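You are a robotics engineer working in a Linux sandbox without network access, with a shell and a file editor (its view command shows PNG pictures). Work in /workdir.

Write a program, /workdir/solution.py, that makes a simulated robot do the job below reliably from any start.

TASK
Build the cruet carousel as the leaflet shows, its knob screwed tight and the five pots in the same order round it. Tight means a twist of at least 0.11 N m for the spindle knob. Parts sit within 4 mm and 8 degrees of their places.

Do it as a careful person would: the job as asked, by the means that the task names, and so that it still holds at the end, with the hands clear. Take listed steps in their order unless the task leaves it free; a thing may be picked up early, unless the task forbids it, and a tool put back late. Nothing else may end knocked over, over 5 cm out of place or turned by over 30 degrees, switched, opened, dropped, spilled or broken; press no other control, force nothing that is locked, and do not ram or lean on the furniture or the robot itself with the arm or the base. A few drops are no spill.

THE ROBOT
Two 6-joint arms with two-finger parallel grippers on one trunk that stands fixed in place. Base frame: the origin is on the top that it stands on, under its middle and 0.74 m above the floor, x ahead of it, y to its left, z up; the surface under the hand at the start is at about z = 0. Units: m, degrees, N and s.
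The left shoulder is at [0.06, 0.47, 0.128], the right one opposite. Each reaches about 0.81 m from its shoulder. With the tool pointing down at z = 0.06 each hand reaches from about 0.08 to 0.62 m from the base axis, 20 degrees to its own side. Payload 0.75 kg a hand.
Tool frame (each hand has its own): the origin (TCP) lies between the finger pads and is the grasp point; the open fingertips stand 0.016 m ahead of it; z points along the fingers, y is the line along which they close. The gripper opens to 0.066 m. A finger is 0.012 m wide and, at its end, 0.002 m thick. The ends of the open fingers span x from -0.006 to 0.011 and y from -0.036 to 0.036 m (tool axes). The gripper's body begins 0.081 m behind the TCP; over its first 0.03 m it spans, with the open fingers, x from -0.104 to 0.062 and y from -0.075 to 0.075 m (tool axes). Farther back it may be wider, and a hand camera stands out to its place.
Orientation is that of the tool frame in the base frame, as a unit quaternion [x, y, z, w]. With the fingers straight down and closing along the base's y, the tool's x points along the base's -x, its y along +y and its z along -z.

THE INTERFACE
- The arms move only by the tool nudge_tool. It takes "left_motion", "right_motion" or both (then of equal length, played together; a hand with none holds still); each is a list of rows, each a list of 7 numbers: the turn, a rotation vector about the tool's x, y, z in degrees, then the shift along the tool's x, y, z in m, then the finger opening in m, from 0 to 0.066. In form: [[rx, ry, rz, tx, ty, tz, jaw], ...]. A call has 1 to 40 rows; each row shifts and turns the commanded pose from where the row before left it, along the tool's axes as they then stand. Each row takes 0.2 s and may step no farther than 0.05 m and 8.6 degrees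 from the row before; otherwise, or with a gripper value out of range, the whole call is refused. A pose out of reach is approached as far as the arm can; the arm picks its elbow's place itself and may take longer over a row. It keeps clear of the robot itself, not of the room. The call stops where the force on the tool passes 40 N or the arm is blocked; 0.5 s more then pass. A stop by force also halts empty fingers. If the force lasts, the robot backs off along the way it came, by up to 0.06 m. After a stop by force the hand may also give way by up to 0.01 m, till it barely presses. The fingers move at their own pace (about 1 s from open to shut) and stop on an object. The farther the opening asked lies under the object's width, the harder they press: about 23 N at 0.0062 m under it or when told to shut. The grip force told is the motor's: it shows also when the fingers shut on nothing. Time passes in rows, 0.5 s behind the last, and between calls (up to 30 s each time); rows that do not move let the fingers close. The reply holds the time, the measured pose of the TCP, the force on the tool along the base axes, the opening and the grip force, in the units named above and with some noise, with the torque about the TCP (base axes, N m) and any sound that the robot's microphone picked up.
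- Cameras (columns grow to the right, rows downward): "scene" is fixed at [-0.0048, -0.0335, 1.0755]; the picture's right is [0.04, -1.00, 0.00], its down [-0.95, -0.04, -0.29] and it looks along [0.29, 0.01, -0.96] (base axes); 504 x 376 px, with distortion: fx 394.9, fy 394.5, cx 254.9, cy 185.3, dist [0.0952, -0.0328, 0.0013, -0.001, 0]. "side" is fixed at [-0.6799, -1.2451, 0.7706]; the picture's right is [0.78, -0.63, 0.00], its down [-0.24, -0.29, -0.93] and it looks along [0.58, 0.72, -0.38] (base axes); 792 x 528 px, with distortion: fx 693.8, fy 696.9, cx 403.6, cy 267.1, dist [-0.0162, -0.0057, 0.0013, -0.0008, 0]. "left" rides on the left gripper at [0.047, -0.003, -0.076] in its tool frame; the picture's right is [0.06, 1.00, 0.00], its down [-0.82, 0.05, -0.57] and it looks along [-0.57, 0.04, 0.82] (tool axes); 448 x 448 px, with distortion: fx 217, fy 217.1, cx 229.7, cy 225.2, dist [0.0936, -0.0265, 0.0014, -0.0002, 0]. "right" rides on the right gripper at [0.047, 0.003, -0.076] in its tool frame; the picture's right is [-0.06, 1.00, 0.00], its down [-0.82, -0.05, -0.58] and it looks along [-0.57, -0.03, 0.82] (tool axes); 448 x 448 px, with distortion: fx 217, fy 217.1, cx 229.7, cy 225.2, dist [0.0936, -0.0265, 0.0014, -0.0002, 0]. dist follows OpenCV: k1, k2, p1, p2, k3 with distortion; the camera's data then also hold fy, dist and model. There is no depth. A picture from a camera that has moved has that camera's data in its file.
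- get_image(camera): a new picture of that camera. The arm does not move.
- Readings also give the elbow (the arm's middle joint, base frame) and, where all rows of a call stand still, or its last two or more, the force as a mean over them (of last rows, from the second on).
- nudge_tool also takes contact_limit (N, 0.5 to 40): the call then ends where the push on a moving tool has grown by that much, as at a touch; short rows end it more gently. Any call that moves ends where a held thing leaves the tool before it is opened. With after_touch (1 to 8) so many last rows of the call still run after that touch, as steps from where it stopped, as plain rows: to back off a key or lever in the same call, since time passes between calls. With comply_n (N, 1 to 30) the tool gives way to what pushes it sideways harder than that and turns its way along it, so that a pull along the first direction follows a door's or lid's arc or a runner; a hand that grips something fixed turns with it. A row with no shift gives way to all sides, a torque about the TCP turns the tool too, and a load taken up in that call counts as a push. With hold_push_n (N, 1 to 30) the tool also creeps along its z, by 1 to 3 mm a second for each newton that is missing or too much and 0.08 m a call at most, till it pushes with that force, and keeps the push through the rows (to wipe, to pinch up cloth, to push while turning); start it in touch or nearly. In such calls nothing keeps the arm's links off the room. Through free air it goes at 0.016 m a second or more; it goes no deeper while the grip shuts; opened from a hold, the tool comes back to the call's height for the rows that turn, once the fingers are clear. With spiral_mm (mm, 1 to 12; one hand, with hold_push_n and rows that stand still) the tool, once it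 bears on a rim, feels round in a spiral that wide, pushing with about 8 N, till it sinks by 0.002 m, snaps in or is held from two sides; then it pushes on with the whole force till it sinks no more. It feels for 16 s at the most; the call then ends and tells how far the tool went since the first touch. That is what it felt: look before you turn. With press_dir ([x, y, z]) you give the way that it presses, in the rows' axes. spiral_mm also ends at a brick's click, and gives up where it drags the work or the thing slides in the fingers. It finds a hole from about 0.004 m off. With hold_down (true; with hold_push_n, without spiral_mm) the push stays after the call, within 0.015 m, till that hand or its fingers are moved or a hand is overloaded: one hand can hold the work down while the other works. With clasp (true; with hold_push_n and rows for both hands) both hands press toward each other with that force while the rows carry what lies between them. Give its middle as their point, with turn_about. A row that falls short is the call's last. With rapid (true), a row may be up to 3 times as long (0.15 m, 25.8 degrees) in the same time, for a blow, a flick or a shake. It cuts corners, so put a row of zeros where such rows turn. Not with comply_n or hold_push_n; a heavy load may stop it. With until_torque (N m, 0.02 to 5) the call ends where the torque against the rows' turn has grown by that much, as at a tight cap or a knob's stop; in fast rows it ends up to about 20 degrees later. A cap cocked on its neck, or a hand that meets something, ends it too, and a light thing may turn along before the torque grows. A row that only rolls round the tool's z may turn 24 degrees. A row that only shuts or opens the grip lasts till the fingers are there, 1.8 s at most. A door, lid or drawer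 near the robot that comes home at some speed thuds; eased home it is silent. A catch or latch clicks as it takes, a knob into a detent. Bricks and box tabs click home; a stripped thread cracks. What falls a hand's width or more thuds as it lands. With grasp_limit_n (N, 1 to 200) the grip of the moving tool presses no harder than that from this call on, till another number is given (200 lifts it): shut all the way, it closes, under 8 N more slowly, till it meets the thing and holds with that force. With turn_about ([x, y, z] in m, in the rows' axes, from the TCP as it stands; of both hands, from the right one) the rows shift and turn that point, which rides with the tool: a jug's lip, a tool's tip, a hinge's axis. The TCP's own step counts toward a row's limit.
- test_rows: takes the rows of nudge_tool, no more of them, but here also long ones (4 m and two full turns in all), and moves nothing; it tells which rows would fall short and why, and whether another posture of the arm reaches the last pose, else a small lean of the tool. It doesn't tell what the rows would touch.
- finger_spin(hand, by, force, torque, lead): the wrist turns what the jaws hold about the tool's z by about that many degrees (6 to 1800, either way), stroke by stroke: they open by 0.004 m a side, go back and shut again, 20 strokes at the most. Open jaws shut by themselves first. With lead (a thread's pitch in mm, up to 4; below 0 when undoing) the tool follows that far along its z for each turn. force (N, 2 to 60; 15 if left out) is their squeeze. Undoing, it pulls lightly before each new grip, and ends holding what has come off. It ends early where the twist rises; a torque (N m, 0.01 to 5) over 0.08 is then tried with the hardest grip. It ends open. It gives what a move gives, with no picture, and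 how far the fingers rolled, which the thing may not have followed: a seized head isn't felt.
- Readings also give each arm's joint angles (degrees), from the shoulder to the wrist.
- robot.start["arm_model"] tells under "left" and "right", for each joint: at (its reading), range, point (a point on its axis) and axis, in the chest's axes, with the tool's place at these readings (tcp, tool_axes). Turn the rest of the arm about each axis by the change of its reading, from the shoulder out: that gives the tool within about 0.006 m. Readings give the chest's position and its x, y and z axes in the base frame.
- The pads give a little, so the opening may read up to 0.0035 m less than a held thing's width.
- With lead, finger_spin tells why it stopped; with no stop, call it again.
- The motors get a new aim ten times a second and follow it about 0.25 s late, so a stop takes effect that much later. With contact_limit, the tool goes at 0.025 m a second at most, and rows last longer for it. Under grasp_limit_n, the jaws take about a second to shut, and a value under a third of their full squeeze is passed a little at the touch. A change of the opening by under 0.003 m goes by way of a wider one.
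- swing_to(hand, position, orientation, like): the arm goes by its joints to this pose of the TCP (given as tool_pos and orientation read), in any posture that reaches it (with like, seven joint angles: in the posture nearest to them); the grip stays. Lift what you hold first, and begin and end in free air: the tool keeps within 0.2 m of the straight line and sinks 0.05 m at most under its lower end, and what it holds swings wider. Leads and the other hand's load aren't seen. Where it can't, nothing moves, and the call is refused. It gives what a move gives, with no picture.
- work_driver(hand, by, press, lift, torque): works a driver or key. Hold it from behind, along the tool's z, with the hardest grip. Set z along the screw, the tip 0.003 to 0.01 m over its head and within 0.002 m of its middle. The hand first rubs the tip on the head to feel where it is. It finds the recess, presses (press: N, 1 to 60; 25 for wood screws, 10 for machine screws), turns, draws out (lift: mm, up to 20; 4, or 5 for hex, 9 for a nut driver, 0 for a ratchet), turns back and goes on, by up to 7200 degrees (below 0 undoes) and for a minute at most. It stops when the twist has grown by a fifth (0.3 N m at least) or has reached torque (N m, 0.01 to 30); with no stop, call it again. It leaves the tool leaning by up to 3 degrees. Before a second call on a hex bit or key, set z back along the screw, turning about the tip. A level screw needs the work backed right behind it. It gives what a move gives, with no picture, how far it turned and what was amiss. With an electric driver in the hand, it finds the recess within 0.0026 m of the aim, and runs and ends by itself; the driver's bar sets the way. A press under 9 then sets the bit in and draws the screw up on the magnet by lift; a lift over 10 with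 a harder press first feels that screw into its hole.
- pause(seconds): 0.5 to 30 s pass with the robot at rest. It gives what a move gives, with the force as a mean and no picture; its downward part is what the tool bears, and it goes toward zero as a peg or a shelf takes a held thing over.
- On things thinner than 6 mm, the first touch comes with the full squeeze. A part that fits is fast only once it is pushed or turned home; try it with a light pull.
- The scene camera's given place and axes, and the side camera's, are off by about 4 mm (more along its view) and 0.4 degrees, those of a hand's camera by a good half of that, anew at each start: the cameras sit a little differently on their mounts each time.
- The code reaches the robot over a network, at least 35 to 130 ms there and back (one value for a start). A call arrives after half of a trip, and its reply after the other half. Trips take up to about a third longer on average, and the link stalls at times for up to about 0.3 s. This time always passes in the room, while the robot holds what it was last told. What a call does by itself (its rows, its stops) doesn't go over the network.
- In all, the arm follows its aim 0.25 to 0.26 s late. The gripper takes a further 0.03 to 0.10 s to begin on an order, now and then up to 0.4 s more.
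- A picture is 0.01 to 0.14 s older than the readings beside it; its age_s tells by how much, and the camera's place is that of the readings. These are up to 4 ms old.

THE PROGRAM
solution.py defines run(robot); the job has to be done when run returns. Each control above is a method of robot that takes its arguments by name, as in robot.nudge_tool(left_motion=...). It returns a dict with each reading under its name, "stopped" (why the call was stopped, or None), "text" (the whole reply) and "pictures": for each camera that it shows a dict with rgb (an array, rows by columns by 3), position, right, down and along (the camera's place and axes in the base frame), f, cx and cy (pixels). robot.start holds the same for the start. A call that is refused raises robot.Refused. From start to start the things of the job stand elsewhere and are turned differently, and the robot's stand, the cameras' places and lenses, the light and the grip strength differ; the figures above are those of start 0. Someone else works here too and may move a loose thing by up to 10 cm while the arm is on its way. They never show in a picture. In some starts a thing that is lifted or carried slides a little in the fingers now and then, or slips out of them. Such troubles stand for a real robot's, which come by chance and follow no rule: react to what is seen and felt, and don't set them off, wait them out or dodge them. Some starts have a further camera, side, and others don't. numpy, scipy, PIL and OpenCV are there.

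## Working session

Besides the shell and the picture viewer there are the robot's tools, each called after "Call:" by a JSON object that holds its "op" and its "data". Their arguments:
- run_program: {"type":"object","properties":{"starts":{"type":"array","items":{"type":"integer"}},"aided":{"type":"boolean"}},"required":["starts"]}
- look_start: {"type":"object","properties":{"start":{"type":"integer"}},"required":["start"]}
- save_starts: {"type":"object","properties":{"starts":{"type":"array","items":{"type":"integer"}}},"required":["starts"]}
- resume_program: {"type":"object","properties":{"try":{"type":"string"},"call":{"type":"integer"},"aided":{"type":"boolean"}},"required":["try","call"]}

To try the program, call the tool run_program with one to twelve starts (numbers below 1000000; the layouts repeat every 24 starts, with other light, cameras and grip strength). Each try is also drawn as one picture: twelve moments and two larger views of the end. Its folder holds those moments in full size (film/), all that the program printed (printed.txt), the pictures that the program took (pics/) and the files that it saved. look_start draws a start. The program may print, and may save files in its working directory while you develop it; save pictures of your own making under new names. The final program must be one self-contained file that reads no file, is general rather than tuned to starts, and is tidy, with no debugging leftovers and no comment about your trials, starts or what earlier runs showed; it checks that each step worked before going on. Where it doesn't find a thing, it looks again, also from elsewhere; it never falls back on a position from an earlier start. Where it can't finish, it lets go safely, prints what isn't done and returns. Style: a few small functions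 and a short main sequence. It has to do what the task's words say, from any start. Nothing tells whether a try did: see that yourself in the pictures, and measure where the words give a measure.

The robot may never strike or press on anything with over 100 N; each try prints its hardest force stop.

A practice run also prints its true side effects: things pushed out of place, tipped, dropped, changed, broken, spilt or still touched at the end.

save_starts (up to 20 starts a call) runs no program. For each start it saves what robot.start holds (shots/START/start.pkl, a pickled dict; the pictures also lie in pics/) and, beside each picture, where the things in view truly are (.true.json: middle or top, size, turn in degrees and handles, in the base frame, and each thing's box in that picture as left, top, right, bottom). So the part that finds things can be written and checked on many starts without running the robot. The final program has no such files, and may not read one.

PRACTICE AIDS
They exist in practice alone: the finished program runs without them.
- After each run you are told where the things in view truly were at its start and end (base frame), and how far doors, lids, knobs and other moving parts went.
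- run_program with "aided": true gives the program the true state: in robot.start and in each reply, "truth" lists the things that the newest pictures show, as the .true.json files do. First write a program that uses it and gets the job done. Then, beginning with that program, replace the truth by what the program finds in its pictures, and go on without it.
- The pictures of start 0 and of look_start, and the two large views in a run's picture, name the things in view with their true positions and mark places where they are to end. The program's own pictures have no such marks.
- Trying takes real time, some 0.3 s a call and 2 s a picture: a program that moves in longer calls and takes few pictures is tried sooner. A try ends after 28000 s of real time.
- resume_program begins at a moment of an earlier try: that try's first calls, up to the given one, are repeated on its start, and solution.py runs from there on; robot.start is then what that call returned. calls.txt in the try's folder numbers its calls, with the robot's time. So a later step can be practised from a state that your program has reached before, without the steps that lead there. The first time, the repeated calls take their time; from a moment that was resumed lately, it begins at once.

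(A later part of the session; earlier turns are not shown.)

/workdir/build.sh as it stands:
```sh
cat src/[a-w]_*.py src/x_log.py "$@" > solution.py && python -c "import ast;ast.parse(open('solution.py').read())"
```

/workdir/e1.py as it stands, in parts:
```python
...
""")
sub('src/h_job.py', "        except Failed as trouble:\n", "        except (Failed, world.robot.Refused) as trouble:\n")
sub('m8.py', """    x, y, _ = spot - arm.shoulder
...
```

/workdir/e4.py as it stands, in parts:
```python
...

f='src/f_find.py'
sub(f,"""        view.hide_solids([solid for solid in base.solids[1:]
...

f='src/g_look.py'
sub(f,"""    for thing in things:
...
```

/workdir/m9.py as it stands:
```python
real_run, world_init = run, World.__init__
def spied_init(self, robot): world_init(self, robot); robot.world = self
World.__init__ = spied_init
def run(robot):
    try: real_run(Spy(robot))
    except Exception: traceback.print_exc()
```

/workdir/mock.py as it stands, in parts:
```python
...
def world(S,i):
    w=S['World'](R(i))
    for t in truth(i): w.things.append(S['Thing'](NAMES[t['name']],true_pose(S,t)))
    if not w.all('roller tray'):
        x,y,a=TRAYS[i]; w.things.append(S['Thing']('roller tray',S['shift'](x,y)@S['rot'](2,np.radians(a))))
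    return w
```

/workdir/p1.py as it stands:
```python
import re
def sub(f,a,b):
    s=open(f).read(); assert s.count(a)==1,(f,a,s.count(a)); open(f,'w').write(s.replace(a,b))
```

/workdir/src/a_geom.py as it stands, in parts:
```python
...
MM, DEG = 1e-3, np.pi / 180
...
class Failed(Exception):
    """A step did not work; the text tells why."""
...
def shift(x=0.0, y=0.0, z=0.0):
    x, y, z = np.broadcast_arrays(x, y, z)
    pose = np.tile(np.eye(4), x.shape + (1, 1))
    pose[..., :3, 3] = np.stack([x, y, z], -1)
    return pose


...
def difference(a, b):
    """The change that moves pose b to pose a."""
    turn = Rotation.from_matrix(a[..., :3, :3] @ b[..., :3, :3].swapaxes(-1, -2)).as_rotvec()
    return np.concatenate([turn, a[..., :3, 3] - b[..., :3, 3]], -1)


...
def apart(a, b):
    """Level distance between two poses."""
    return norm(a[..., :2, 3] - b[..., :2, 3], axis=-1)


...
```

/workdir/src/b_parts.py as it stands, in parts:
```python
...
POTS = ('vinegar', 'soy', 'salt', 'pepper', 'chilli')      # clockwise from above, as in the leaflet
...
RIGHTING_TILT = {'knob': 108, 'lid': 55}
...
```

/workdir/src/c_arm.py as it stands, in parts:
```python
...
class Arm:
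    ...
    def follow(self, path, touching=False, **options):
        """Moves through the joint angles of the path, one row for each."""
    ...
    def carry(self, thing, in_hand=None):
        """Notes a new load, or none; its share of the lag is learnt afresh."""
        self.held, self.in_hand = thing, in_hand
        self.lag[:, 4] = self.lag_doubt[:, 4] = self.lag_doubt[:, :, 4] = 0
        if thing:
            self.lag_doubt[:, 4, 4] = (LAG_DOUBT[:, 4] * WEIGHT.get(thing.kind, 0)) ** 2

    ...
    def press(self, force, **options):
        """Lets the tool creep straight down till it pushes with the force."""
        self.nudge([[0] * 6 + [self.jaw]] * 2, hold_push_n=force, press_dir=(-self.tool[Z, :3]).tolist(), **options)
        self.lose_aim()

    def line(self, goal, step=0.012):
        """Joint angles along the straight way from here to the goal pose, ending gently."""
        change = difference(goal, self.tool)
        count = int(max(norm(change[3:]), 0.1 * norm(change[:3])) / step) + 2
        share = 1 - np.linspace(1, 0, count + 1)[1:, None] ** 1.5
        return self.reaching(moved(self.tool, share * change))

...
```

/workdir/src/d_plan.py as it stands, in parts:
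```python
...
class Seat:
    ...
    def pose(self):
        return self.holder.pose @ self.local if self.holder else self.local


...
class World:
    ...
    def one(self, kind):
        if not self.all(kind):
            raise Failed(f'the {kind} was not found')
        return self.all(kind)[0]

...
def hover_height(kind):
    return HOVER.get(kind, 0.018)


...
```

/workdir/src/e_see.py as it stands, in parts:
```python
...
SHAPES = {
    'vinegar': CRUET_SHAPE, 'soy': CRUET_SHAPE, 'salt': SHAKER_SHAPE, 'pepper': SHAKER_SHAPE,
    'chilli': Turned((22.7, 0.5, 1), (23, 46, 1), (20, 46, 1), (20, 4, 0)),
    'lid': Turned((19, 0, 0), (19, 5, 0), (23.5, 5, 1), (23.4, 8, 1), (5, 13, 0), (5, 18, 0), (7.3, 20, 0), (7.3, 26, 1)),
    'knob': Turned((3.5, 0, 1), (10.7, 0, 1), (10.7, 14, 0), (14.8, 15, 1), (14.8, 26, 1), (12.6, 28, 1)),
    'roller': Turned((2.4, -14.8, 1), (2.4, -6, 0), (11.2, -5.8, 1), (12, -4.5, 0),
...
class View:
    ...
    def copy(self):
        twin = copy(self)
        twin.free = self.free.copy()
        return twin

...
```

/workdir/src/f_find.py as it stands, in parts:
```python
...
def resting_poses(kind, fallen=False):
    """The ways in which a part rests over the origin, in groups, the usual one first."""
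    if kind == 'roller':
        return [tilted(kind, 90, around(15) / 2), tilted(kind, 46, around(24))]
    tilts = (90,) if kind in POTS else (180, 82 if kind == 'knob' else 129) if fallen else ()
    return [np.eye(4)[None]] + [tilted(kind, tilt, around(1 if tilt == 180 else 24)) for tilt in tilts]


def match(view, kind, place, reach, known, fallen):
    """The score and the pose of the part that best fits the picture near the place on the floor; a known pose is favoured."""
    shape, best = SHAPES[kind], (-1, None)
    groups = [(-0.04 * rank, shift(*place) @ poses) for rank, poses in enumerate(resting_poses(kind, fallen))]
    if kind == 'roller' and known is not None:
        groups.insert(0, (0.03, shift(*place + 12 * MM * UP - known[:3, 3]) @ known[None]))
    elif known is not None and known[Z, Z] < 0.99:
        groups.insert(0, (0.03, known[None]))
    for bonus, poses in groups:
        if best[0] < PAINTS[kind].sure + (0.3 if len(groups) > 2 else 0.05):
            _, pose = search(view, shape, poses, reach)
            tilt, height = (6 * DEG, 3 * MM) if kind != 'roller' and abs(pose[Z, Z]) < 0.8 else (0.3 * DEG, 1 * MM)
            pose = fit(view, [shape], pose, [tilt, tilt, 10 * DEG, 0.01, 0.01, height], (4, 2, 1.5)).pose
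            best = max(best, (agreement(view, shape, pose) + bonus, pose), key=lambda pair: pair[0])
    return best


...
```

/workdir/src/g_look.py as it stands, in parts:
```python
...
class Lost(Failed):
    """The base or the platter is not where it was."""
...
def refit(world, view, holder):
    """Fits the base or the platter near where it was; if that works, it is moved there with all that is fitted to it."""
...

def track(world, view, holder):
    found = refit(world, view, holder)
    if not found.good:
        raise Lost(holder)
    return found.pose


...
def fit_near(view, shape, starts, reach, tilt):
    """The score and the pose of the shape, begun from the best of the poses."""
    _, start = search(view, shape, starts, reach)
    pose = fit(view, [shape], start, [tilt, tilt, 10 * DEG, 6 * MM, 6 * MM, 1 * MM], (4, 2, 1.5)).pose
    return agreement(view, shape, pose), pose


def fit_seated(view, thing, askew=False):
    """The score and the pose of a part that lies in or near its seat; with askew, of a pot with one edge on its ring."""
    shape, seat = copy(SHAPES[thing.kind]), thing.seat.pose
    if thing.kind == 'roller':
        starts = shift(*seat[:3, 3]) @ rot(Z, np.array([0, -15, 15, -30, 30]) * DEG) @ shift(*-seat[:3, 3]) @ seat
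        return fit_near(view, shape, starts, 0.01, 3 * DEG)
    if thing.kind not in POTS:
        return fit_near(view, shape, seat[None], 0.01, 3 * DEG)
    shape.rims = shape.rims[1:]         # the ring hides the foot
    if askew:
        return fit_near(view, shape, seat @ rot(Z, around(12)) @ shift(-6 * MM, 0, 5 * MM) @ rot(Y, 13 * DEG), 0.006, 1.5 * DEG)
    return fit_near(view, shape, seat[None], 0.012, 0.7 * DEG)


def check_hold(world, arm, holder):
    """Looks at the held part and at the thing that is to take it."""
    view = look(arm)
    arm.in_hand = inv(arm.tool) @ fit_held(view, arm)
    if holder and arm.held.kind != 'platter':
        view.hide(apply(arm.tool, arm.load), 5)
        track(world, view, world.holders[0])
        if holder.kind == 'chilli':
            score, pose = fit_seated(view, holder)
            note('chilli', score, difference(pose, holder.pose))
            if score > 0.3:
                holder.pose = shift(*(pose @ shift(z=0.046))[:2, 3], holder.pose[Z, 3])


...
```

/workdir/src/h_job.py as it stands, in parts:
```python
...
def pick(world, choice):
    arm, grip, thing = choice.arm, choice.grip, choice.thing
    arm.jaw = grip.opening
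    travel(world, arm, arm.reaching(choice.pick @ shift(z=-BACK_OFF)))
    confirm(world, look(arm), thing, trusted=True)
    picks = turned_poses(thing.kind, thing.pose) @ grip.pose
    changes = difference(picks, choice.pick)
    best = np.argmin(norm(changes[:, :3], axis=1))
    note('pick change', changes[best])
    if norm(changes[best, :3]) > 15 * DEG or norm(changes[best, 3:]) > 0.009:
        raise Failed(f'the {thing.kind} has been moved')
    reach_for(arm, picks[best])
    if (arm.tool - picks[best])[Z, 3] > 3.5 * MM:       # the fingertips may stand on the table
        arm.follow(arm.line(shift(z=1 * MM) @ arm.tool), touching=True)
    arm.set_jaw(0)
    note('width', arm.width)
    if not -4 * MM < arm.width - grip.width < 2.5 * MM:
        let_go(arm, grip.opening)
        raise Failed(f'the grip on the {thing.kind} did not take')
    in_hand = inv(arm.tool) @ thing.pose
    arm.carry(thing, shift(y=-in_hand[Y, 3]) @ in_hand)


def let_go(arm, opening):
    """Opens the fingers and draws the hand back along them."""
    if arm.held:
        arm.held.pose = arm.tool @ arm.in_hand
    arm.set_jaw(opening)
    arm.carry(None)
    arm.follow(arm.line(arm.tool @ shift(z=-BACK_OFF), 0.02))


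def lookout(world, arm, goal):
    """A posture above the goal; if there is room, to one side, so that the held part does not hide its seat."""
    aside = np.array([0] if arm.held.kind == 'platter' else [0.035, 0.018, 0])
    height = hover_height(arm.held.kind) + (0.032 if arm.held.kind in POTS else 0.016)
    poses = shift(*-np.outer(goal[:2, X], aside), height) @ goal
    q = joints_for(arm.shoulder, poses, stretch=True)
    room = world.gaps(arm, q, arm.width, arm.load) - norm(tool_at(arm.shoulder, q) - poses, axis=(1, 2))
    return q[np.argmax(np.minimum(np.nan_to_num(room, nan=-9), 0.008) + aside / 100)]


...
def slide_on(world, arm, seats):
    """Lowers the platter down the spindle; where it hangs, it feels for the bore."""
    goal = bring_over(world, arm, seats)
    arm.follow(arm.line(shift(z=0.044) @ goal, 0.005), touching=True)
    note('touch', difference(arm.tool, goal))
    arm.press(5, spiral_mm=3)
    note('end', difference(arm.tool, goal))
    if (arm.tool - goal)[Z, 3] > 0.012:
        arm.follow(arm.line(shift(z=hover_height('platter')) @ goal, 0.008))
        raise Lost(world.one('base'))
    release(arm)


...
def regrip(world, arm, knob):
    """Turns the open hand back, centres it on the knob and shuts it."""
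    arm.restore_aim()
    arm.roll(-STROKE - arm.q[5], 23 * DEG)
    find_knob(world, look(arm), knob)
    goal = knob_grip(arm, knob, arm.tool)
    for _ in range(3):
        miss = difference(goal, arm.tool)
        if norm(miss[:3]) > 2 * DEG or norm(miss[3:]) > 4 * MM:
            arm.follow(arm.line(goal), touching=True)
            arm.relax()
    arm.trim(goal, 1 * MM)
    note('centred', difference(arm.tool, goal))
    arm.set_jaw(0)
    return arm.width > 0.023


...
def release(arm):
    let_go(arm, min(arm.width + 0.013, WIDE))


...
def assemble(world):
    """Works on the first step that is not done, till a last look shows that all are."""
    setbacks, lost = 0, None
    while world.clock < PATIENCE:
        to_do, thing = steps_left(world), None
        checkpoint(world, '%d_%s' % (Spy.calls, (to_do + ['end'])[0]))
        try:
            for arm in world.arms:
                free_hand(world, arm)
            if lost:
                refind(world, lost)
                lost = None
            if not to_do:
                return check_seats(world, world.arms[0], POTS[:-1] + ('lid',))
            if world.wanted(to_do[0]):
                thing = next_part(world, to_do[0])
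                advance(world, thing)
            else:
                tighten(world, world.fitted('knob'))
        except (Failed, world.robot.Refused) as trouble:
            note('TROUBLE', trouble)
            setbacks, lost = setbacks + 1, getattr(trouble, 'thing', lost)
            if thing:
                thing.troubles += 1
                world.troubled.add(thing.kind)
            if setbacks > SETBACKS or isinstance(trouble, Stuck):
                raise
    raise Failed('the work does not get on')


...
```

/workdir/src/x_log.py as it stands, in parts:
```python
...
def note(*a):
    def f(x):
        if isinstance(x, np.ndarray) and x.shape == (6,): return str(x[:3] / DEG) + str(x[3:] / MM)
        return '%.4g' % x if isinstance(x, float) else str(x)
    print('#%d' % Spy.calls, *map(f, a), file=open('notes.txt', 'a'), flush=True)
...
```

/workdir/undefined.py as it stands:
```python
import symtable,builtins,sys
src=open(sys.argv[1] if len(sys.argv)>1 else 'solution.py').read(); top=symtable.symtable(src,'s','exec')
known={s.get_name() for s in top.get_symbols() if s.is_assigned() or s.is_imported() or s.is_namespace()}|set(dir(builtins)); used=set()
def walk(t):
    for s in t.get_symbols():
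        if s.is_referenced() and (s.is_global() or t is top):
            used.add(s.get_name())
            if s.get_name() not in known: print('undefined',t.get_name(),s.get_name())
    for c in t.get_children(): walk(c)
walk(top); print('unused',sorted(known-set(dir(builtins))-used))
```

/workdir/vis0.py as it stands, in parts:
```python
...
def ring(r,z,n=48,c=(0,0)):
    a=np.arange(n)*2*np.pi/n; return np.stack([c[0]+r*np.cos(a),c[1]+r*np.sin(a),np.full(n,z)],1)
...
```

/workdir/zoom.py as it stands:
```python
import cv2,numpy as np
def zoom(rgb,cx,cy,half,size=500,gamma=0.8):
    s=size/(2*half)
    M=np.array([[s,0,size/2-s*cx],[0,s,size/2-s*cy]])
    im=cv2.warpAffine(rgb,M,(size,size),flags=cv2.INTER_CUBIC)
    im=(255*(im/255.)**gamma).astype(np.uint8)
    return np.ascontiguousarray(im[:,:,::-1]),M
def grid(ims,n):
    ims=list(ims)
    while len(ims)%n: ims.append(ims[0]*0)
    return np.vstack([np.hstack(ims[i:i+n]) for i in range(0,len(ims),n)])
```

```bash
cd /workdir; cp -r src old/src_1230; cat > e6.py <<'EOF'
from p1 import sub
g='src/g_look.py'; f='src/f_find.py'; h='src/h_job.py'
sub(g, '''def fit_seated(view, thing, askew=False):
    """The score and the pose of a part that lies in or near its seat; with askew, of a pot with one edge on its ring."""
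    shape, seat = copy(SHAPES[thing.kind]), thing.seat.pose
''', '''def seated_shape(kind):
    """The shape of a part in its seat, where the ring hides a pot's foot."""
    shape = copy(SHAPES[kind])
    shape.rims = shape.rims[kind in POTS:]
    return shape


def fit_seated(view, thing, askew=False):
    """The score and the pose of a part that lies in or near its seat; with askew, of a pot with one edge on its ring."""
    shape, seat = seated_shape(thing.kind), thing.seat.pose
''')
sub(g, '''    shape.rims = shape.rims[1:]         # the ring hides the foot
''', '')
sub(g, '''            score, pose = fit_seated(view, holder)
''', '''            score, pose = fit_near(view, seated_shape('chilli'), holder.pose[None], 3.5 * MM, 0.7 * DEG)
''')
sub(h, '''    aside = np.array([0] if arm.held.kind == 'platter' else [0.035, 0.018, 0])
''', '''    aside = np.array({'platter': [0], 'lid': [0.05, 0.035, 0.018, 0]}.get(arm.held.kind, [0.035, 0.018, 0]))
''')
sub(f, '''    tilts = (90,) if kind in POTS else (180, 82 if kind == 'knob' else 129) if fallen else ()
''', '''    tilts = (90,) if kind in POTS else {'knob': (180, 82), 'lid': (129,)}[kind] if fallen else ()
''')
sub(f, '''    shape, best = SHAPES[kind], (-1, None)
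    groups = [(-0.04 * rank, shift(*place) @ poses) for rank, poses in enumerate(resting_poses(kind, fallen))]
''', '''    shape, best, unlikely = SHAPES[kind], (-1, None), 0.12 if kind in RIGHTING_TILT else 0.04
    groups = [(-unlikely * (rank > 0), shift(*place) @ poses) for rank, poses in enumerate(resting_poses(kind, fallen))]
''')
sub(f, '''(0.3 if len(groups) > 2 else 0.05):''', '''(0.3 if len(groups) > 2 or kind in RIGHTING_TILT else 0.05):''')
sub(h, '''                thing.troubles += 1
                world.troubled.add(thing.kind)
''', '''                thing.troubles += 1
''')
sub(h, '''        let_go(arm, grip.opening)
        raise Failed(f'the grip''', '''        let_go(arm, grip.opening)
        world.troubled.add(thing.kind)
        raise Failed(f'the grip''')
sub(h, '''        arm.carry(None)
        thing.pose = shift(*place''', '''        arm.carry(None)
        world.troubled.add(thing.kind)
        thing.pose = shift(*place''')
sub(h, '''    arm.press(5, spiral_mm=3)
    note('end', difference(arm.tool, goal))
    if (arm.tool - goal)[Z, 3] > 0.012:
        arm.follow(arm.line(shift(z=hover_height('platter')) @ goal, 0.008))
        raise Lost(world.one('base'))
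    release(arm)
''', '''    for still_high in (0.04, 0.04, 0.012):      # above that, it has not found the bore
        arm.press(5, spiral_mm=3)
        note('end', difference(arm.tool, goal))
        if (arm.tool - goal)[Z, 3] < 0.012:
            return release(arm)
        if (arm.tool - goal)[Z, 3] > still_high:
            break
    arm.follow(arm.line(shift(z=hover_height('platter')) @ goal, 0.008))
    raise Lost(world.one('base'))
''')
EOF
python e6.py; python undefined.py; ls runs | tail -15; grep -h -B3 -A3 "platter is not where" runs/031_*/notes.txt | cut -c1-200 | head -120
```

```text
unused ['LOG', '_', 'fork', 'probe', 'restored', 'true_pose']
030_start138
030_start140
030_start141
031_start145
031_start147
031_start152
031_start153
031_start154
031_start155
031_start156
031_start158
031_start159
031_start163
031_start166
031_start167
#332 width 0.0449
#334 held chilli 0.7341 [-0.03  0.55  0.01][ 0.1  -0.18  2.86]
#334 refit platter 0.4939 245 [ 0.26 -0.24 -1.37][-0.68  0.99 -0.65]
#334 TROUBLE the platter is not where it was
#334 checkpoint 334_chilli cpu 54
#337 held chilli 0.7788 [ 0.04  0.21 -0.01][-1.46 -0.3   0.41]
#338 before trim [0.13 0.09 0.6 ][ 0.34  1.73 -1.16]
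--
#365 seated chilli 0.9052 [0.1  0.45 0.83][-1.45  0.04  0.04] 0.4578
#365 checkpoint 365_lid cpu 57
#368 refit platter 1 37 [-0.02  0.03 -0.87][-0.7   0.85 -0.34]
#368 TROUBLE the platter is not where it was
#368 checkpoint 368_lid cpu 57
#375 refit platter 0.8824 85 [ 0.23  0.22 -0.78][ 0.17 -0.05  0.76]
#381 refit platter 0.9846 65 [0.12 0.05 1.17][-0.81  0.21 -0.09]
--
#430 put error [ 0.21  0.07 -0.29][-0.26 -0.18  4.58]
#431 put again [ 0.2   0.05 -0.03][0.05 0.45 1.69]
#435 refit platter 0.9643 28 [-0.04 -0.06 -0.63][-0.78 -0.66 -0.14]
#435 TROUBLE the platter is not where it was
#435 checkpoint 435_end cpu 93
#442 refit platter 0.9429 70 [ 0.47  0.01 -0.29][-0.23 -1.   -0.31]
#444 refit platter 0.9167 72 [ 0.28  0.16 -0.76][-0.01  0.12 -0.26]
--
#341 seated chilli 0.8789 [0.14 0.26 0.86][-0.23 -1.09  0.02] 0.2925
#341 checkpoint 341_lid cpu 71
#344 refit platter 0.8077 26 [-0.04 -0.03 -0.23][-1.01  0.6  -0.31]
#344 TROUBLE the platter is not where it was
#344 checkpoint 344_lid cpu 71
#348 refit platter 0.8831 77 [ 0.2   0.73 -0.97][-1.3   0.37 -0.12]
#353 refit platter 0.9167 48 [-0.38 -0.14  0.29][ 1.52  1.22 -0.08]
```

```bash
cd /workdir; grep -h -e ' touch ' -e ' end ' runs/03[01]_*/notes.txt | cut -c1-200; grep -i -h 'sank' runs/031_start152/calls.txt | cut -c1-300 | head; cat wa.py; cat dv.py | head -40
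```

```text
#187 touch [-0.62  0.4  -0.05][ 1.5  -0.29 34.04]
#188 end [ 2.09 -1.32  0.13][ 0.96  1.77 -1.52]
#209 touch [ 0.32 -0.19  0.12][ 1.24  1.79 44.31]
#210 end [ 2.12 -1.21 -0.04][1.95 3.01 0.58]
#231 touch [ 0.4  -0.14  0.04][-0.03  1.39 47.9 ]
#232 end [ 2.8  -1.42 -2.83][-1.34 -0.71 -0.12]
#163 touch [ 0.13 -0.06 -0.21][ 0.85  1.31 43.62]
#164 end [ 2.96 -1.22 -0.12][ 4.55  6.96 -1.34]
#205 touch [-0.15  0.37 -0.  ][-0.41 -1.35 43.42]
#206 end [ 1.49 -0.49  0.26][-0.32 -0.58 29.36]
#242 touch [ 0.16  0.04 -0.08][ 0.25  3.48 45.27]
#243 end [ 2.79 -1.59  0.68][ 2.83  6.27 -5.61]
#205 touch [ 0.01 -0.2   0.19][ 0.86 -0.51 44.02]
#206 end [ 2.2  -0.85 -0.42][1.06 1.55 1.33]
#210 touch [-0.06  0.13  0.06][ 1.21  0.63 42.96]
#211 end [ 1.25 -0.49  0.08][ 0.56 -0.35  5.89]
#180 touch [ 0.03  0.03 -0.21][ 1.44  0.81 44.87]
#181 end [ 2.82 -0.68 -1.99][ 1.3  -1.06  2.55]
#197 touch [ 0.23 -0.1   0.03][ 1.5   0.14 46.37]
#198 end [-0.08  0.24  0.05][-1.43  0.23  0.52]
#205 touch [-0.02  0.01 -0.32][ 1.    1.02 46.31]
#206 end [ 3.15 -1.27  0.24][ 0.93  3.78 -2.23]
#198 touch [ 0.16 -0.09  0.23][ 2.19 -0.36 45.52]
#199 end [1.01 0.18 0.03][ 1.11 -1.43 -0.16]
#201 touch [0.08 0.09 0.02][-0.13 -0.44 43.05]
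#202 end [ 0.07  0.   -2.34][ 0.36  1.05 -1.41]
#212 touch [0.02 0.02 0.23][ 0.18  0.87 44.72]
#213 end [-0.47  0.16  0.02][-0.19 -0.47 30.51]
#256 touch [ 0.02  0.09 -0.07][ 0.22  0.28 43.77]
#257 end [0.56 0.47 1.35][ 0.9   5.34 -4.79]
#165 touch [-0.05 -0.04  0.11][-0.59  1.33 43.45]
#166 end [ 2.72 -1.03  0.11][ 0.76  6.48 -3.79]
#203 touch [ 0.05 -0.06 -0.15][ 0.22  0.83 44.04]
#204 end [ 1.8  -0.86 -0.4 ][ 3.68  5.52 -1.49]
#202 touch [ 0.02  0.03 -0.2 ][ 1.18 -0.58 45.26]
#203 end [ 2.02 -0.69 -0.47][2.18 3.11 0.68]
#184 touch [ 0.2   0.07 -0.2 ][ 0.91  0.73 44.41]
#185 end [ 1.44 -0.89 -4.1 ][ 0.78  1.42 -2.58]
#249 touch [-0.33  0.11 -0.08][-1.16 -0.43 44.46]
#250 end [ 2.3  -0.6  -0.62][ 3.55  3.7  -1.98]
#182 touch [-0.48  0.27  0.17][-0.26  0.24 40.38]
#183 end [ 3.   -2.34  0.8 ][ 0.88  3.46 -4.93]
#181 touch [-0.02 -0.15  0.06][ 0.73  0.47 43.77]
#182 end [ 1.87 -1.12  0.48][2.01 0.53 0.8 ]
#188 touch [-0.29  0.13 -0.22][ 0.39  0.41 41.92]
#189 end [-0.66 -0.09 -2.43][ 1.19  1.24 -0.77]
#206 touch [-0.04 -0.02 -0.1 ][ 1.33 -0.55 45.05]
#207 end [ 0.41 -0.25 -0.37][ 2.83 -0.36  0.83]
from dv import *
import mock
S['note']=lambda *a:None
def world_at(run,st,n):
    L=log(run,st); e=[e for e in L if e['n']==n][0]
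    ck=sorted(glob.glob('runs/%03d_start%s/ckpt_*.pkl'%(run,st)),key=lambda f:abs(int(f.split('ckpt_')[1].split('_')[0])-n))[0]
    c=pickle.load(open(ck,'rb'))
    w=World.__new__(World); w.robot=None; w.chance=np.random.default_rng(0); w.corner=c['corner']; w.arms=[]; w.troubled=set(c.get('troubled',())); w.missed=None
    w.things=[Thing(k,p,Seat(None,p) if f else None) for k,p,f in e['things']]
    for side,state in zip(SHOULDER,c['arms']):
        a=Arm.__new__(Arm); a.robot,a.side=None,side; vars(a).update(state); s=e['arms'][side]
        a.read,a.errors,a.width,a.in_hand,a.aim=s['read'],s['errors'],s['width'],s['in_hand'],s['aim']; a.held=None
        if s['held']: a.held=min(w.all(s['held']),key=lambda t:norm(t.pose[:3,3]-a.tool[:3,3])); a.jaw=0
        w.arms.append(a)
    return w
def nearest(w,arm,q,opening=None):
    c,r=robot_balls(arm.shoulder,q[None],arm.width if opening is None else opening,arm.load)
    out=[]
    names=['table','far','left']+['stand%d'%i for i in range(len(w.stand))]+[t.kind for t in w.things if all(t is not a.held for a in w.arms) for s in t.solids]
    for nm,s in zip(names,w.solids()):
        d=distance(s,c[0])-r; out.append((round(d.min()/MM,1),nm,int(d.argmin())))
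    return sorted(out)[:3],round((c[0,:,Z]-r).min()/MM)
import mock,pickle,numpy as np,cv2,glob,sys,time
from zoom import zoom,grid
S=mock.load(); globals().update(S)
np.set_printoptions(precision=2,suppress=True,linewidth=220)
def log(run,start='*'):
    f=open(glob.glob('runs/%03d_start%s/log.*'%(run,start))[0],'rb')
    if f.name.endswith('pkl'): return pickle.load(f)
    L=[]
    try:
        while 1: L.append(pickle.load(f))
    except Exception: return L
class FakeArm:
    def __init__(s,e,errors=None):
        s.side=e['kw']['camera']; a=e['arms'][s.side]; s.read=a['read']; s.errors=a['errors'] if errors is None else errors; s.width=a['width']; s.in_hand=a['in_hand']; s.kind=s.held=a['held']
        s.errors=np.r_[s.errors,0,0,0][:17]; s.shoulder=SHOULDER[s.side]+s.errors[14:]
        s.robot=s; s.e=e; s.q=true_joints(s.read,s.errors); s.tool=tool_at(s.shoulder,s.q)
    def get_image(s,camera): return s.e['r']
def view_of(e,errors=None): a=FakeArm(e,errors); return look(a),a
def tr(e,kind=None):
    t=e['r'].get('truth') or []; t=t['things'] if isinstance(t,dict) else t
    return [(mock.NAMES[x['name']],mock.true_pose(S,x)) for x in t if x['name'] in mock.NAMES and kind in (None,mock.NAMES[x['name']])]
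def draw(view,items,c=(224,150),half=224,size=500,mask=True):
    rgb=view.picture['rgb'].copy()
    im,M=zoom(rgb,c[0],c[1],half,size)
    if mask:
        for k in cv2.findContours(1-view.free,cv2.RETR_LIST,cv2.CHAIN_APPROX_NONE)[0]: cv2.polylines(im,[np.round(k[:,0]@M[:,:2].T+M[:,2]).astype(np.int32)],True,(120,120,0),1)
    for layers,pose,col in items:
        for l in layers:
            for u in outline(view,l,pose)[1]@M[:,:2].T+M[:,2]:
                if 0<=u[0]<size-1 and 0<=u[1]<size-1: im[int(u[1]+.5),int(u[0]+.5)]=col
    return im
```

```bash
cd /workdir; cat > e7.py <<'EOF'
from p1 import sub
g='src/g_look.py'; h='src/h_job.py'
sub(g, '''def track(world, view, holder):
    found = refit(world, view, holder)
    if not found.good:
''', '''def track(world, view, holder):
    """As refit, but it has to work, unless the little that shows bears out the known pose."""
    found = refit(world, view, holder)
    if not (found.good or found.support > 0.7 and found.count > 15 and apart(found.pose, holder.pose) < 3 * MM):
''')
sub(h, '''    for still_high in (0.04, 0.04, 0.012):      # above that, it has not found the bore
        arm.press(5, spiral_mm=3)
        note('end', difference(arm.tool, goal))
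        if (arm.tool - goal)[Z, 3] < 0.012:
            return release(arm)
        if (arm.tool - goal)[Z, 3] > still_high:
            break
''', '''    for _ in range(3):
        before = arm.tool
        arm.press(5, spiral_mm=3)
        note('end', difference(arm.tool, goal))
        if (arm.tool - goal)[Z, 3] < 0.012:
            return release(arm)
        if (before - arm.tool)[Z, 3] < 5 * MM:
            break
''')
EOF
python e7.py; python undefined.py; sh build.sh m9.py
```

```text
unused ['LOG', '_', 'fork', 'probe', 'restored', 'true_pose']
```

Call:
{"op": "run_program", "data": {"starts": [191,190,168,170,169,171,172,173,174,175]}}

```text
start 191: the program ran to its end; ended at 792 s after 419 calls; force stops 0; side effects: none; picture: runs/032_start191/film.png
truly, at the start (base frame, m): cruet stand base middle [0.283, -0.005, 0.051], turned -176.0 degrees; roller middle [0.496, 0.414, 0.017], turned 156.0 degrees; roller middle [0.166, 0.275, 0.012], turned -22.0 degrees; roller middle [0.475, -0.015, 0.012], turned -124.0 degrees; roller middle [0.412, 0.419, 0.017], turned -176.0 degrees; roller middle [0.383, 0.49, 0.012], turned 127.0 degrees; roller middle [0.277, 0.197, 0.017], turned -18.0 degrees; cruet platter middle [0.411, -0.275, 0.028], turned -90.0 degrees; soy cruet middle [0.618, 0.259, 0.043], turned 89.0 degrees; vinegar cruet middle [0.297, 0.341, 0.048], turned 136.0 degrees; salt shaker middle [0.361, 0.189, 0.037], turned 101.0 degrees; pepper shaker middle [0.691, 0.36, 0.032], turned -99.0 degrees; chilli pot middle [0.396, 0.297, 0.028], turned 11.0 degrees; chilli pot lid middle [0.257, -0.238, 0.019], turned 22.0 degrees; spindle knob middle [0.158, -0.164, 0.014], turned 155.0 degrees; roller tray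 middle [0.371, 0.295, 0.013], turned -90.0 degrees
truly, at the end (base frame, m): cruet stand base middle [0.28, -0.004, 0.051], turned -178.0 degrees; roller middle [0.206, -0.006, 0.032], turned 2.0 degrees; roller middle [0.245, -0.068, 0.032], turned -118.0 degrees; roller middle [0.319, -0.067, 0.032], turned -58.0 degrees; roller middle [0.314, 0.061, 0.032], turned -118.0 degrees; roller middle [0.355, -0.001, 0.032], turned 2.0 degrees; cruet platter middle [0.28, -0.003, 0.067], turned -48.0 degrees; soy cruet middle [0.265, -0.075, 0.093], turned 29.0 degrees; vinegar cruet middle [0.344, -0.039, 0.093], turned 73.0 degrees; salt shaker middle [0.206, -0.01, 0.082], turned -52.0 degrees; pepper shaker middle [0.25, 0.065, 0.082], turned -77.0 degrees; chilli pot middle [0.335, 0.046, 0.073], turned 96.0 degrees; chilli pot lid middle [0.335, 0.045, 0.103], turned 39.0 degrees; spindle knob middle [0.28, -0.004, 0.105], turned 135.0 degrees
The carousel is built.

start 190: the program ran to its end; ended at 931 s after 483 calls; force stops 0; side effects: none; picture: runs/032_start190/film.png
truly, at the start (base frame, m): cruet stand base middle [0.305, -0.061, 0.051], turned -90.0 degrees; roller middle [0.22, 0.052, 0.012], turned 166.0 degrees; roller middle [0.467, 0.054, 0.012], turned 36.0 degrees; roller middle [0.079, -0.044, 0.012], turned -65.0 degrees; roller middle [0.303, 0.469, 0.012], turned -87.0 degrees; roller middle [0.236, 0.172, 0.017], turned -1.0 degrees; roller middle [0.409, 0.415, 0.012], turned -113.0 degrees; cruet platter middle [0.361, -0.325, 0.028], turned -90.0 degrees; soy cruet middle [0.337, 0.297, 0.048], turned -153.0 degrees; vinegar cruet middle [0.442, 0.206, 0.048], turned 67.0 degrees; salt shaker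 middle [0.517, 0.439, 0.032], turned -133.0 degrees; pepper shaker middle [0.404, 0.353, 0.028], turned -118.0 degrees; chilli pot middle [0.558, 0.314, 0.023], turned -155.0 degrees; chilli pot lid middle [0.09, -0.298, 0.014], turned 25.0 degrees; spindle knob middle [0.188, -0.448, 0.019], turned -39.0 degrees; cruet carousel leaflet middle [0.603, -0.015, 0.133], turned -94.0 degrees
truly, at the end (base frame, m): cruet stand base middle [0.37, -0.066, 0.051], turned -88.0 degrees; roller middle [0.373, -0.139, 0.032], turned -88.0 degrees; roller middle [0.304, -0.031, 0.032], turned -28.0 degrees; roller middle [0.436, -0.1, 0.032], turned -28.0 degrees; roller middle [0.308, -0.105, 0.032], turned -148.0 degrees; roller middle [0.367, 0.009, 0.032], turned 92.0 degrees; cruet platter middle [0.371, -0.065, 0.067], turned -60.0 degrees; soy cruet middle [0.341, -0.133, 0.093], turned 5.0 degrees; vinegar cruet middle [0.427, -0.115, 0.093], turned -28.0 degrees; salt shaker middle [0.297, -0.057, 0.082], turned 24.0 degrees; pepper shaker middle [0.356, 0.006, 0.082], turned 12.0 degrees; chilli pot middle [0.435, -0.028, 0.073], turned 60.0 degrees; chilli pot lid middle [0.435, -0.028, 0.103], turned -130.0 degrees; spindle knob middle [0.37, -0.066, 0.105], turned 84.0 degrees; platter tray middle [0.321, -0.325, 0.006], turned -90.0 degrees
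The carousel is built.

start 168: the program ran to its end; ended at 676 s after 384 calls; force stops 0; side effects: none; picture: runs/032_start168/film.png
truly, at the start (base frame, m): cruet stand base middle [0.29, -0.037, 0.051], turned -93.0 degrees; roller middle [0.093, 0.25, 0.012], turned -102.0 degrees; roller middle [0.448, 0.191, 0.017], turned 45.0 degrees; roller middle [0.44, 0.326, 0.017], turned -90.0 degrees; roller middle [0.391, 0.155, 0.017], turned -55.0 degrees; roller middle [0.544, 0.195, 0.012], turned 6.0 degrees; roller middle [0.45, 0.011, 0.012], turned 167.0 degrees; cruet platter middle [0.361, -0.325, 0.028], turned -90.0 degrees; soy cruet middle [0.556, 0.274, 0.043], turned 97.0 degrees; vinegar cruet middle [0.36, 0.269, 0.048], turned 161.0 degrees; salt shaker middle [0.06, 0.155, 0.032], turned -53.0 degrees; pepper shaker middle [0.386, 0.448, 0.032], turned -172.0 degrees; chilli pot middle [0.062, 0.33, 0.023], turned -141.0 degrees; chilli pot lid middle [0.086, -0.194, 0.014], turned 171.0 degrees; spindle knob middle [0.084, -0.061, 0.014], turned -60.0 degrees; platter tray middle [0.321, -0.325, 0.006], turned -90.0 degrees
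truly, at the end (base frame, m): cruet stand base middle [0.292, -0.039, 0.051], turned -95.0 degrees; roller middle [0.298, 0.034, 0.032], turned 85.0 degrees; roller middle [0.232, 0.002, 0.032], turned 145.0 degrees; roller middle [0.286, -0.113, 0.032], turned -95.0 degrees; roller middle [0.224, -0.071, 0.032], turned -155.0 degrees; roller middle [0.353, -0.082, 0.032], turned -35.0 degrees; roller middle [0.359, -0.008, 0.032], turned 25.0 degrees; cruet platter middle [0.292, -0.039, 0.067], turned -57.0 degrees; soy cruet middle [0.267, -0.107, 0.093], turned 42.0 degrees; vinegar cruet middle [0.348, -0.085, 0.093], turned 147.0 degrees; salt shaker middle [0.218, -0.035, 0.082], turned -172.0 degrees; pepper shaker middle [0.273, 0.033, 0.082], turned -97.0 degrees; chilli pot middle [0.355, 0.001, 0.073], turned -1.0 degrees; chilli pot lid middle [0.356, 0.002, 0.103], turned 133.0 degrees; spindle knob middle [0.292, -0.039, 0.105], turned 10.0 degrees; platter tray middle [0.321, -0.325, 0.006], turned -90.0 degrees
The carousel is built.

start 170: the program ran to its end; ended at 810 s after 401 calls; force stops 0; side effects: none; picture: runs/032_start170/film.png
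truly, at the start (base frame, m): cruet stand base middle [0.3, -0.052, 0.051], turned -90.0 degrees; roller middle [0.095, 0.266, 0.012], turned 101.0 degrees; roller middle [0.369, 0.202, 0.017], turned 94.0 degrees; roller middle [0.186, 0.273, 0.017], turned 130.0 degrees; roller middle [0.269, 0.373, 0.017], turned 84.0 degrees; roller middle [0.279, 0.131, 0.017], turned 114.0 degrees; roller middle [0.456, 0.026, 0.012], turned 158.0 degrees; cruet platter middle [0.361, -0.325, 0.028], turned -90.0 degrees; soy cruet middle [0.368, 0.302, 0.048], turned 25.0 degrees; vinegar cruet middle [0.253, 0.433, 0.043], turned 84.0 degrees; salt shaker middle [0.429, 0.187, 0.037], turned 37.0 degrees; pepper shaker middle [0.619, 0.268, 0.032], turned 166.0 degrees; chilli pot middle [0.124, -0.007, 0.023], turned 51.0 degrees; chilli pot lid middle [0.114, -0.189, 0.014], turned 2.0 degrees; spindle knob middle [0.11, -0.118, 0.014], turned -67.0 degrees; platter tray middle [0.321, -0.325, 0.006], turned -90.0 degrees
truly, at the end (base frame, m): cruet stand base middle [0.3, -0.052, 0.051], turned -90.0 degrees; roller middle [0.299, 0.022, 0.032], turned -89.0 degrees; roller middle [0.3, -0.126, 0.032], turned -90.0 degrees; roller middle [0.363, -0.088, 0.032], turned 150.0 degrees; roller middle [0.236, -0.089, 0.032], turned 31.0 degrees; roller middle [0.364, -0.014, 0.032], turned 30.0 degrees; cruet platter middle [0.3, -0.051, 0.067], turned -58.0 degrees; soy cruet middle [0.272, -0.12, 0.093], turned -3.0 degrees; vinegar cruet middle [0.356, -0.099, 0.093], turned -56.0 degrees; salt shaker middle [0.226, -0.047, 0.082], turned -129.0 degrees; pepper shaker middle [0.281, 0.02, 0.082], turned -92.0 degrees; chilli pot middle [0.363, -0.013, 0.073],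 turned -5.0 degrees; chilli pot lid middle [0.363, -0.013, 0.103], turned -31.0 degrees; spindle knob middle [0.3, -0.052, 0.105], turned -122.0 degrees; platter tray middle [0.321, -0.325, 0.006], turned -90.0 degrees
The carousel is built.

start 169: the program ran to its end; ended at 816 s after 431 calls; force stops 0; side effects: none; picture: runs/032_start169/film.png
truly, at the start (base frame, m): cruet stand base middle [0.304, -0.045, 0.051], turned -94.0 degrees; roller middle [0.31, 0.267, 0.017], turned -105.0 degrees; roller middle [0.444, 0.041, 0.012], turned 160.0 degrees; roller middle [0.378, 0.36, 0.017], turned 100.0 degrees; roller middle [0.154, 0.073, 0.012], turned 102.0 degrees; roller middle [0.246, 0.169, 0.017], turned -123.0 degrees; roller middle [0.099, 0.16, 0.012], turned -133.0 degrees; cruet platter middle [0.352, -0.359, 0.028], turned -88.0 degrees; soy cruet middle [0.347, 0.199, 0.048], turned -174.0 degrees; vinegar cruet middle [0.599, 0.262, 0.043], turned 69.0 degrees; salt shaker middle [0.526, 0.205, 0.032], turned -93.0 degrees; pepper shaker middle [0.232, 0.465, 0.032], turned -96.0 degrees; chilli pot middle [0.369, 0.291, 0.028], turned -16.0 degrees; chilli pot lid middle [0.185, -0.355, 0.019], turned 116.0 degrees; spindle knob middle [0.104, 0.01, 0.014], turned -49.0 degrees; platter tray middle [0.312, -0.361, 0.006], turned -88.0 degrees
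truly, at the end (base frame, m): cruet stand base middle [0.302, -0.045, 0.051], turned -94.0 degrees; roller middle [0.307, 0.028, 0.032], turned 86.0 degrees; roller middle [0.369, -0.013, 0.032], turned 26.0 degrees; roller middle [0.242, -0.004, 0.032], turned -34.0 degrees; roller middle [0.364, -0.087, 0.032], turned -34.0 degrees; roller middle [0.297, -0.119, 0.032], turned -94.0 degrees; cruet platter middle [0.302, -0.045, 0.067], turned -50.0 degrees; soy cruet middle [0.282, -0.117, 0.093], turned 160.0 degrees; vinegar cruet middle [0.365, -0.085, 0.093], turned -1.0 degrees; salt shaker middle [0.227, -0.051, 0.082], turned 155.0 degrees; pepper shaker middle [0.274, 0.023, 0.082], turned -14.0 degrees; chilli pot middle [0.358, 0.002, 0.073], turned 55.0 degrees; chilli pot lid middle [0.358, 0.001, 0.103], turned 9.0 degrees; spindle knob middle [0.302, -0.045, 0.105], turned -25.0 degrees; platter tray middle [0.312, -0.361, 0.006], turned -88.0 degrees
The carousel is built.

start 171: the program ran to its end; ended at 798 s after 421 calls; force stops 0; side effects: none; picture: runs/032_start171/film.png
truly, at the start (base frame, m): cruet stand base middle [0.365, 0.047, 0.051], turned -92.0 degrees; roller middle [0.079, 0.346, 0.012], turned 157.0 degrees; roller middle [0.324, 0.234, 0.017], turned 122.0 degrees; roller middle [0.169, 0.026, 0.012], turned 150.0 degrees; roller middle [0.25, 0.303, 0.017], turned 156.0 degrees; roller middle [0.111, 0.028, 0.012], turned -174.0 degrees; roller middle [0.162, 0.278, 0.012], turned 165.0 degrees; cruet platter middle [0.411, -0.225, 0.028], turned -90.0 degrees; soy cruet middle [0.415, 0.538, 0.043], turned 123.0 degrees; vinegar cruet middle [0.571, 0.334, 0.043], turned -132.0 degrees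; salt shaker middle [0.473, 0.255, 0.037], turned 85.0 degrees; pepper shaker middle [0.358, 0.44, 0.037], turned -100.0 degrees; chilli pot middle [0.476, 0.356, 0.028], turned -50.0 degrees; chilli pot lid middle [0.177, -0.122, 0.014], turned -86.0 degrees; spindle knob middle [0.113, -0.102, 0.014], turned 32.0 degrees; roller tray middle [0.371, 0.345, 0.013], turned -90.0 degrees
truly, at the end (base frame, m): cruet stand base middle [0.365, 0.047, 0.051], turned -92.0 degrees; roller middle [0.303, 0.086, 0.032], turned -33.0 degrees; roller middle [0.299, 0.013, 0.032], turned 29.0 degrees; roller middle [0.362, -0.027, 0.032], turned -91.0 degrees; roller middle [0.368, 0.121, 0.032], turned 87.0 degrees; roller middle [0.431, 0.082, 0.032], turned -152.0 degrees; roller middle [0.428, 0.007, 0.032], turned -32.0 degrees; cruet platter middle [0.365, 0.048, 0.067], turned -52.0 degrees; soy cruet middle [0.346, -0.022, 0.093], turned 34.0 degrees; vinegar cruet middle [0.426, 0.007, 0.093], turned -168.0 degrees; salt shaker middle [0.292, 0.046, 0.082], turned -78.0 degrees; pepper shaker middle [0.34, 0.117, 0.082], turned 5.0 degrees; chilli pot middle [0.424, 0.093, 0.073], turned 20.0 degrees; chilli pot lid middle [0.423, 0.092, 0.103], turned 4.0 degrees; spindle knob middle [0.365, 0.047, 0.105], turned 75.0 degrees; roller tray middle [0.37, 0.346, 0.013], turned -90.0 degrees
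The carousel is built.

start 172: the program ran to its end; ended at 647 s after 356 calls; force stops 0; side effects: none; picture: runs/032_start172/film.png
truly, at the start (base frame, m): cruet stand base middle [0.367, 0.069, 0.051], turned -86.0 degrees; roller middle [0.32, 0.443, 0.017], turned -61.0 degrees; roller middle [0.216, 0.04, 0.012], turned 98.0 degrees; roller middle [0.099, 0.189, 0.012], turned -126.0 degrees; roller middle [0.333, 0.378, 0.017], turned 26.0 degrees; roller middle [0.192, 0.1, 0.012], turned 151.0 degrees; roller middle [0.361, 0.281, 0.017], turned 11.0 degrees; cruet platter middle [0.361, -0.225, 0.028], turned -90.0 degrees; soy cruet middle [0.405, 0.36, 0.048], turned -92.0 degrees; vinegar cruet middle [0.247, 0.325, 0.048], turned -11.0 degrees; salt shaker middle [0.581, 0.326, 0.032], turned 84.0 degrees; pepper shaker middle [0.314, 0.534, 0.032], turned 10.0 degrees; chilli pot middle [0.115, 0.015, 0.023], turned 109.0 degrees; chilli pot lid middle [0.045, -0.208, 0.014], turned 32.0 degrees; spindle knob middle [0.196, 0.168, 0.014], turned 86.0 degrees; roller tray middle [0.321, 0.345, 0.013], turned -90.0 degrees
truly, at the end (base frame, m): cruet stand base middle [0.369, 0.069, 0.051], turned -89.0 degrees; roller middle [0.371, -0.004, 0.032], turned -88.0 degrees; roller middle [0.306, 0.03, 0.032], turned 32.0 degrees; roller middle [0.432, 0.107, 0.032], turned -149.0 degrees; roller middle [0.433, 0.034, 0.032], turned -28.0 degrees; cruet platter middle [0.369, 0.069, 0.067], turned -82.0 degrees; soy cruet middle [0.4, 0.002, 0.093], turned -111.0 degrees; vinegar cruet middle [0.444, 0.078, 0.093], turned -5.0 degrees; salt shaker middle [0.316, 0.017, 0.082], turned -123.0 degrees; pepper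 shaker middle [0.305, 0.103, 0.082], turned 162.0 degrees; chilli pot middle [0.383, 0.142, 0.073], turned -110.0 degrees; chilli pot lid middle [0.383, 0.141, 0.103], turned -178.0 degrees; spindle knob middle [0.369, 0.069, 0.105], turned 47.0 degrees; roller tray middle [0.321, 0.345, 0.013], turned -90.0 degrees
The carousel is built.

start 173: the program ran to its end; ended at 753 s after 421 calls; force stops 0; side effects: none; picture: runs/032_start173/film.png
truly, at the start (base frame, m): cruet stand base middle [0.318, -0.013, 0.051], turned -90.0 degrees; roller middle [0.597, 0.234, 0.012], turned 73.0 degrees; roller middle [0.252, 0.198, 0.017], turned 144.0 degrees; roller middle [0.128, 0.074, 0.012], turned -113.0 degrees; roller middle [0.432, 0.119, 0.012], turned -173.0 degrees; roller middle [0.475, 0.457, 0.012], turned -31.0 degrees; roller middle [0.181, -0.044, 0.012], turned 106.0 degrees; cruet platter middle [0.361, -0.275, 0.028], turned -90.0 degrees; soy cruet middle [0.243, 0.334, 0.048], turned -42.0 degrees; vinegar cruet middle [0.422, 0.23, 0.048], turned 84.0 degrees; salt shaker middle [0.305, 0.51, 0.032], turned -7.0 degrees; pepper shaker middle [-0.016, 0.272, 0.032], turned 107.0 degrees; chilli pot middle [0.319, 0.272, 0.028], turned 101.0 degrees; chilli pot lid middle [0.115, -0.127, 0.014], turned 118.0 degrees; spindle knob middle [0.192, -0.317, 0.019], turned -151.0 degrees; roller tray middle [0.321, 0.295, 0.013], turned -90.0 degrees
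truly, at the end (base frame, m): cruet stand base middle [0.317, -0.016, 0.051], turned -91.0 degrees; roller middle [0.381, 0.02, 0.032], turned -152.0 degrees; roller middle [0.316, -0.089, 0.032], turned 90.0 degrees; roller middle [0.252, -0.052, 0.032], turned 29.0 degrees; roller middle [0.318, 0.059, 0.032], turned -91.0 degrees; roller middle [0.38, -0.053, 0.032], turned -31.0 degrees; cruet platter middle [0.317, -0.016, 0.067], turned -53.0 degrees; soy cruet middle [0.296, -0.087, 0.093], turned -32.0 degrees; vinegar cruet middle [0.377, -0.057, 0.093], turned 61.0 degrees; salt shaker middle [0.242, -0.016, 0.082], turned 152.0 degrees; pepper shaker middle [0.293, 0.055, 0.082], turned -56.0 degrees; chilli pot middle [0.377, 0.028, 0.073], turned 171.0 degrees; chilli pot lid middle [0.376, 0.028, 0.103], turned -139.0 degrees; spindle knob middle [0.317, -0.016, 0.105], turned -120.0 degrees
The carousel is built.

start 174: the program ran to its end; ended at 587 s after 306 calls; force stops 0; side effects: none; picture: runs/032_start174/film.png
truly, at the start (base frame, m): cruet stand base middle [0.288, -0.025, 0.051], turned -87.0 degrees; roller middle [0.343, 0.456, 0.012], turned 38.0 degrees; roller middle [0.101, 0.027, 0.012], turned -71.0 degrees; roller middle [0.455, 0.086, 0.012], turned -131.0 degrees; roller middle [0.413, 0.435, 0.012], turned -176.0 degrees; roller middle [0.177, 0.195, 0.017], turned 112.0 degrees; roller middle [0.028, 0.196, 0.012], turned 43.0 degrees; cruet platter middle [0.361, -0.325, 0.028], turned -90.0 degrees; soy cruet middle [0.661, 0.257, 0.043], turned -174.0 degrees; vinegar cruet middle [0.391, 0.329, 0.048], turned 8.0 degrees; salt shaker middle [0.537, 0.278, 0.032], turned -5.0 degrees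; pepper shaker middle [0.249, 0.292, 0.037], turned -136.0 degrees; chilli pot middle [0.428, 0.16, 0.028], turned 118.0 degrees; chilli pot lid middle [0.091, -0.265, 0.014], turned 26.0 degrees; roller tray middle [0.321, 0.245, 0.013], turned -90.0 degrees; cruet carousel leaflet middle [0.596, -0.092, 0.133], turned -88.0 degrees
truly, at the end (base frame, m): cruet stand base middle [0.287, -0.025, 0.051], turned -86.0 degrees; roller middle [0.282, 0.048, 0.032], turned 94.0 degrees; roller middle [0.292, -0.099, 0.032], turned -87.0 degrees; roller middle [0.353, -0.058, 0.032], turned 153.0 degrees; roller middle [0.221, 0.006, 0.032], turned -26.0 degrees; roller middle [0.349, 0.016, 0.032], turned -147.0 degrees; roller middle [0.226, -0.066, 0.032], turned 34.0 degrees; cruet platter middle [0.287, -0.026, 0.067], turned -50.0 degrees; soy cruet middle [0.661, 0.257, 0.043], turned -174.0 degrees; vinegar cruet middle [0.352, -0.065, 0.093], turned -9.0 degrees; salt shaker middle [0.537, 0.278, 0.032], turned -5.0 degrees; pepper shaker middle [0.25, 0.292, 0.037], turned -136.0 degrees; chilli pot middle [0.43, 0.16, 0.028], turned 119.0 degrees; chilli pot lid middle [0.091, -0.265, 0.014], turned 26.0 degrees; spindle knob middle [0.287, -0.025, 0.105], turned 14.0 degrees; platter tray middle [0.321, -0.325, 0.006], turned -90.0 degrees
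Giving up: no grip on the soy is free. Not done: soy, pepper, salt, chilli, lid.

start 175: the program ran to its end; ended at 721 s after 395 calls; force stops 0; side effects: none; picture: runs/032_start175/film.png
truly, at the start (base frame, m): cruet stand base middle [0.393, 0.051, 0.051], turned -88.0 degrees; roller middle [0.357, 0.328, 0.017], turned -180.0 degrees; roller middle [0.25, -0.001, 0.012], turned 6.0 degrees; roller middle [0.143, 0.088, 0.012], turned 118.0 degrees; roller middle [0.234, 0.52, 0.012], turned 28.0 degrees; roller middle [0.148, 0.266, 0.012], turned 7.0 degrees; roller middle [0.201, 0.118, 0.012], turned -68.0 degrees; cruet platter middle [0.411, -0.225, 0.028], turned -90.0 degrees; soy cruet middle [0.483, 0.413, 0.048], turned -19.0 degrees; vinegar cruet middle [0.56, 0.329, 0.043], turned -19.0 degrees; salt shaker middle [0.522, 0.563, 0.032], turned -40.0 degrees; pepper shaker middle [0.366, 0.403, 0.037], turned 41.0 degrees; chilli pot middle [0.417, 0.253, 0.028], turned 12.0 degrees; chilli pot lid middle [0.079, -0.217, 0.014], turned -153.0 degrees; spindle knob middle [0.179, 0.019, 0.014], turned 4.0 degrees; platter tray middle [0.371, -0.225, 0.006], turned -90.0 degrees
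truly, at the end (base frame, m): cruet stand base middle [0.391, 0.054, 0.051], turned -87.0 degrees; roller middle [0.387, 0.127, 0.032], turned -86.0 degrees; roller middle [0.395, -0.019, 0.032], turned -88.0 degrees; roller middle [0.453, 0.094, 0.032], turned -146.0 degrees; roller middle [0.324, 0.087, 0.032], turned -27.0 degrees; roller middle [0.458, 0.021, 0.032], turned 153.0 degrees; roller middle [0.33, 0.013, 0.032], turned -147.0 degrees; cruet platter middle [0.391, 0.054, 0.067], turned -45.0 degrees; soy cruet middle [0.38, -0.02, 0.093], turned -74.0 degrees; vinegar cruet middle [0.457, 0.02, 0.093], turned -42.0 degrees; salt shaker middle [0.318, 0.042, 0.082], turned 120.0 degrees; pepper shaker middle [0.357, 0.119, 0.082], turned 127.0 degrees; chilli pot middle [0.442, 0.106, 0.073], turned 90.0 degrees; chilli pot lid middle [0.441, 0.106, 0.103], turned -15.0 degrees; spindle knob middle [0.391, 0.054, 0.105], turned 17.0 degrees; roller tray middle [0.369, 0.345, 0.013], turned -90.0 degrees
The carousel is built.
```

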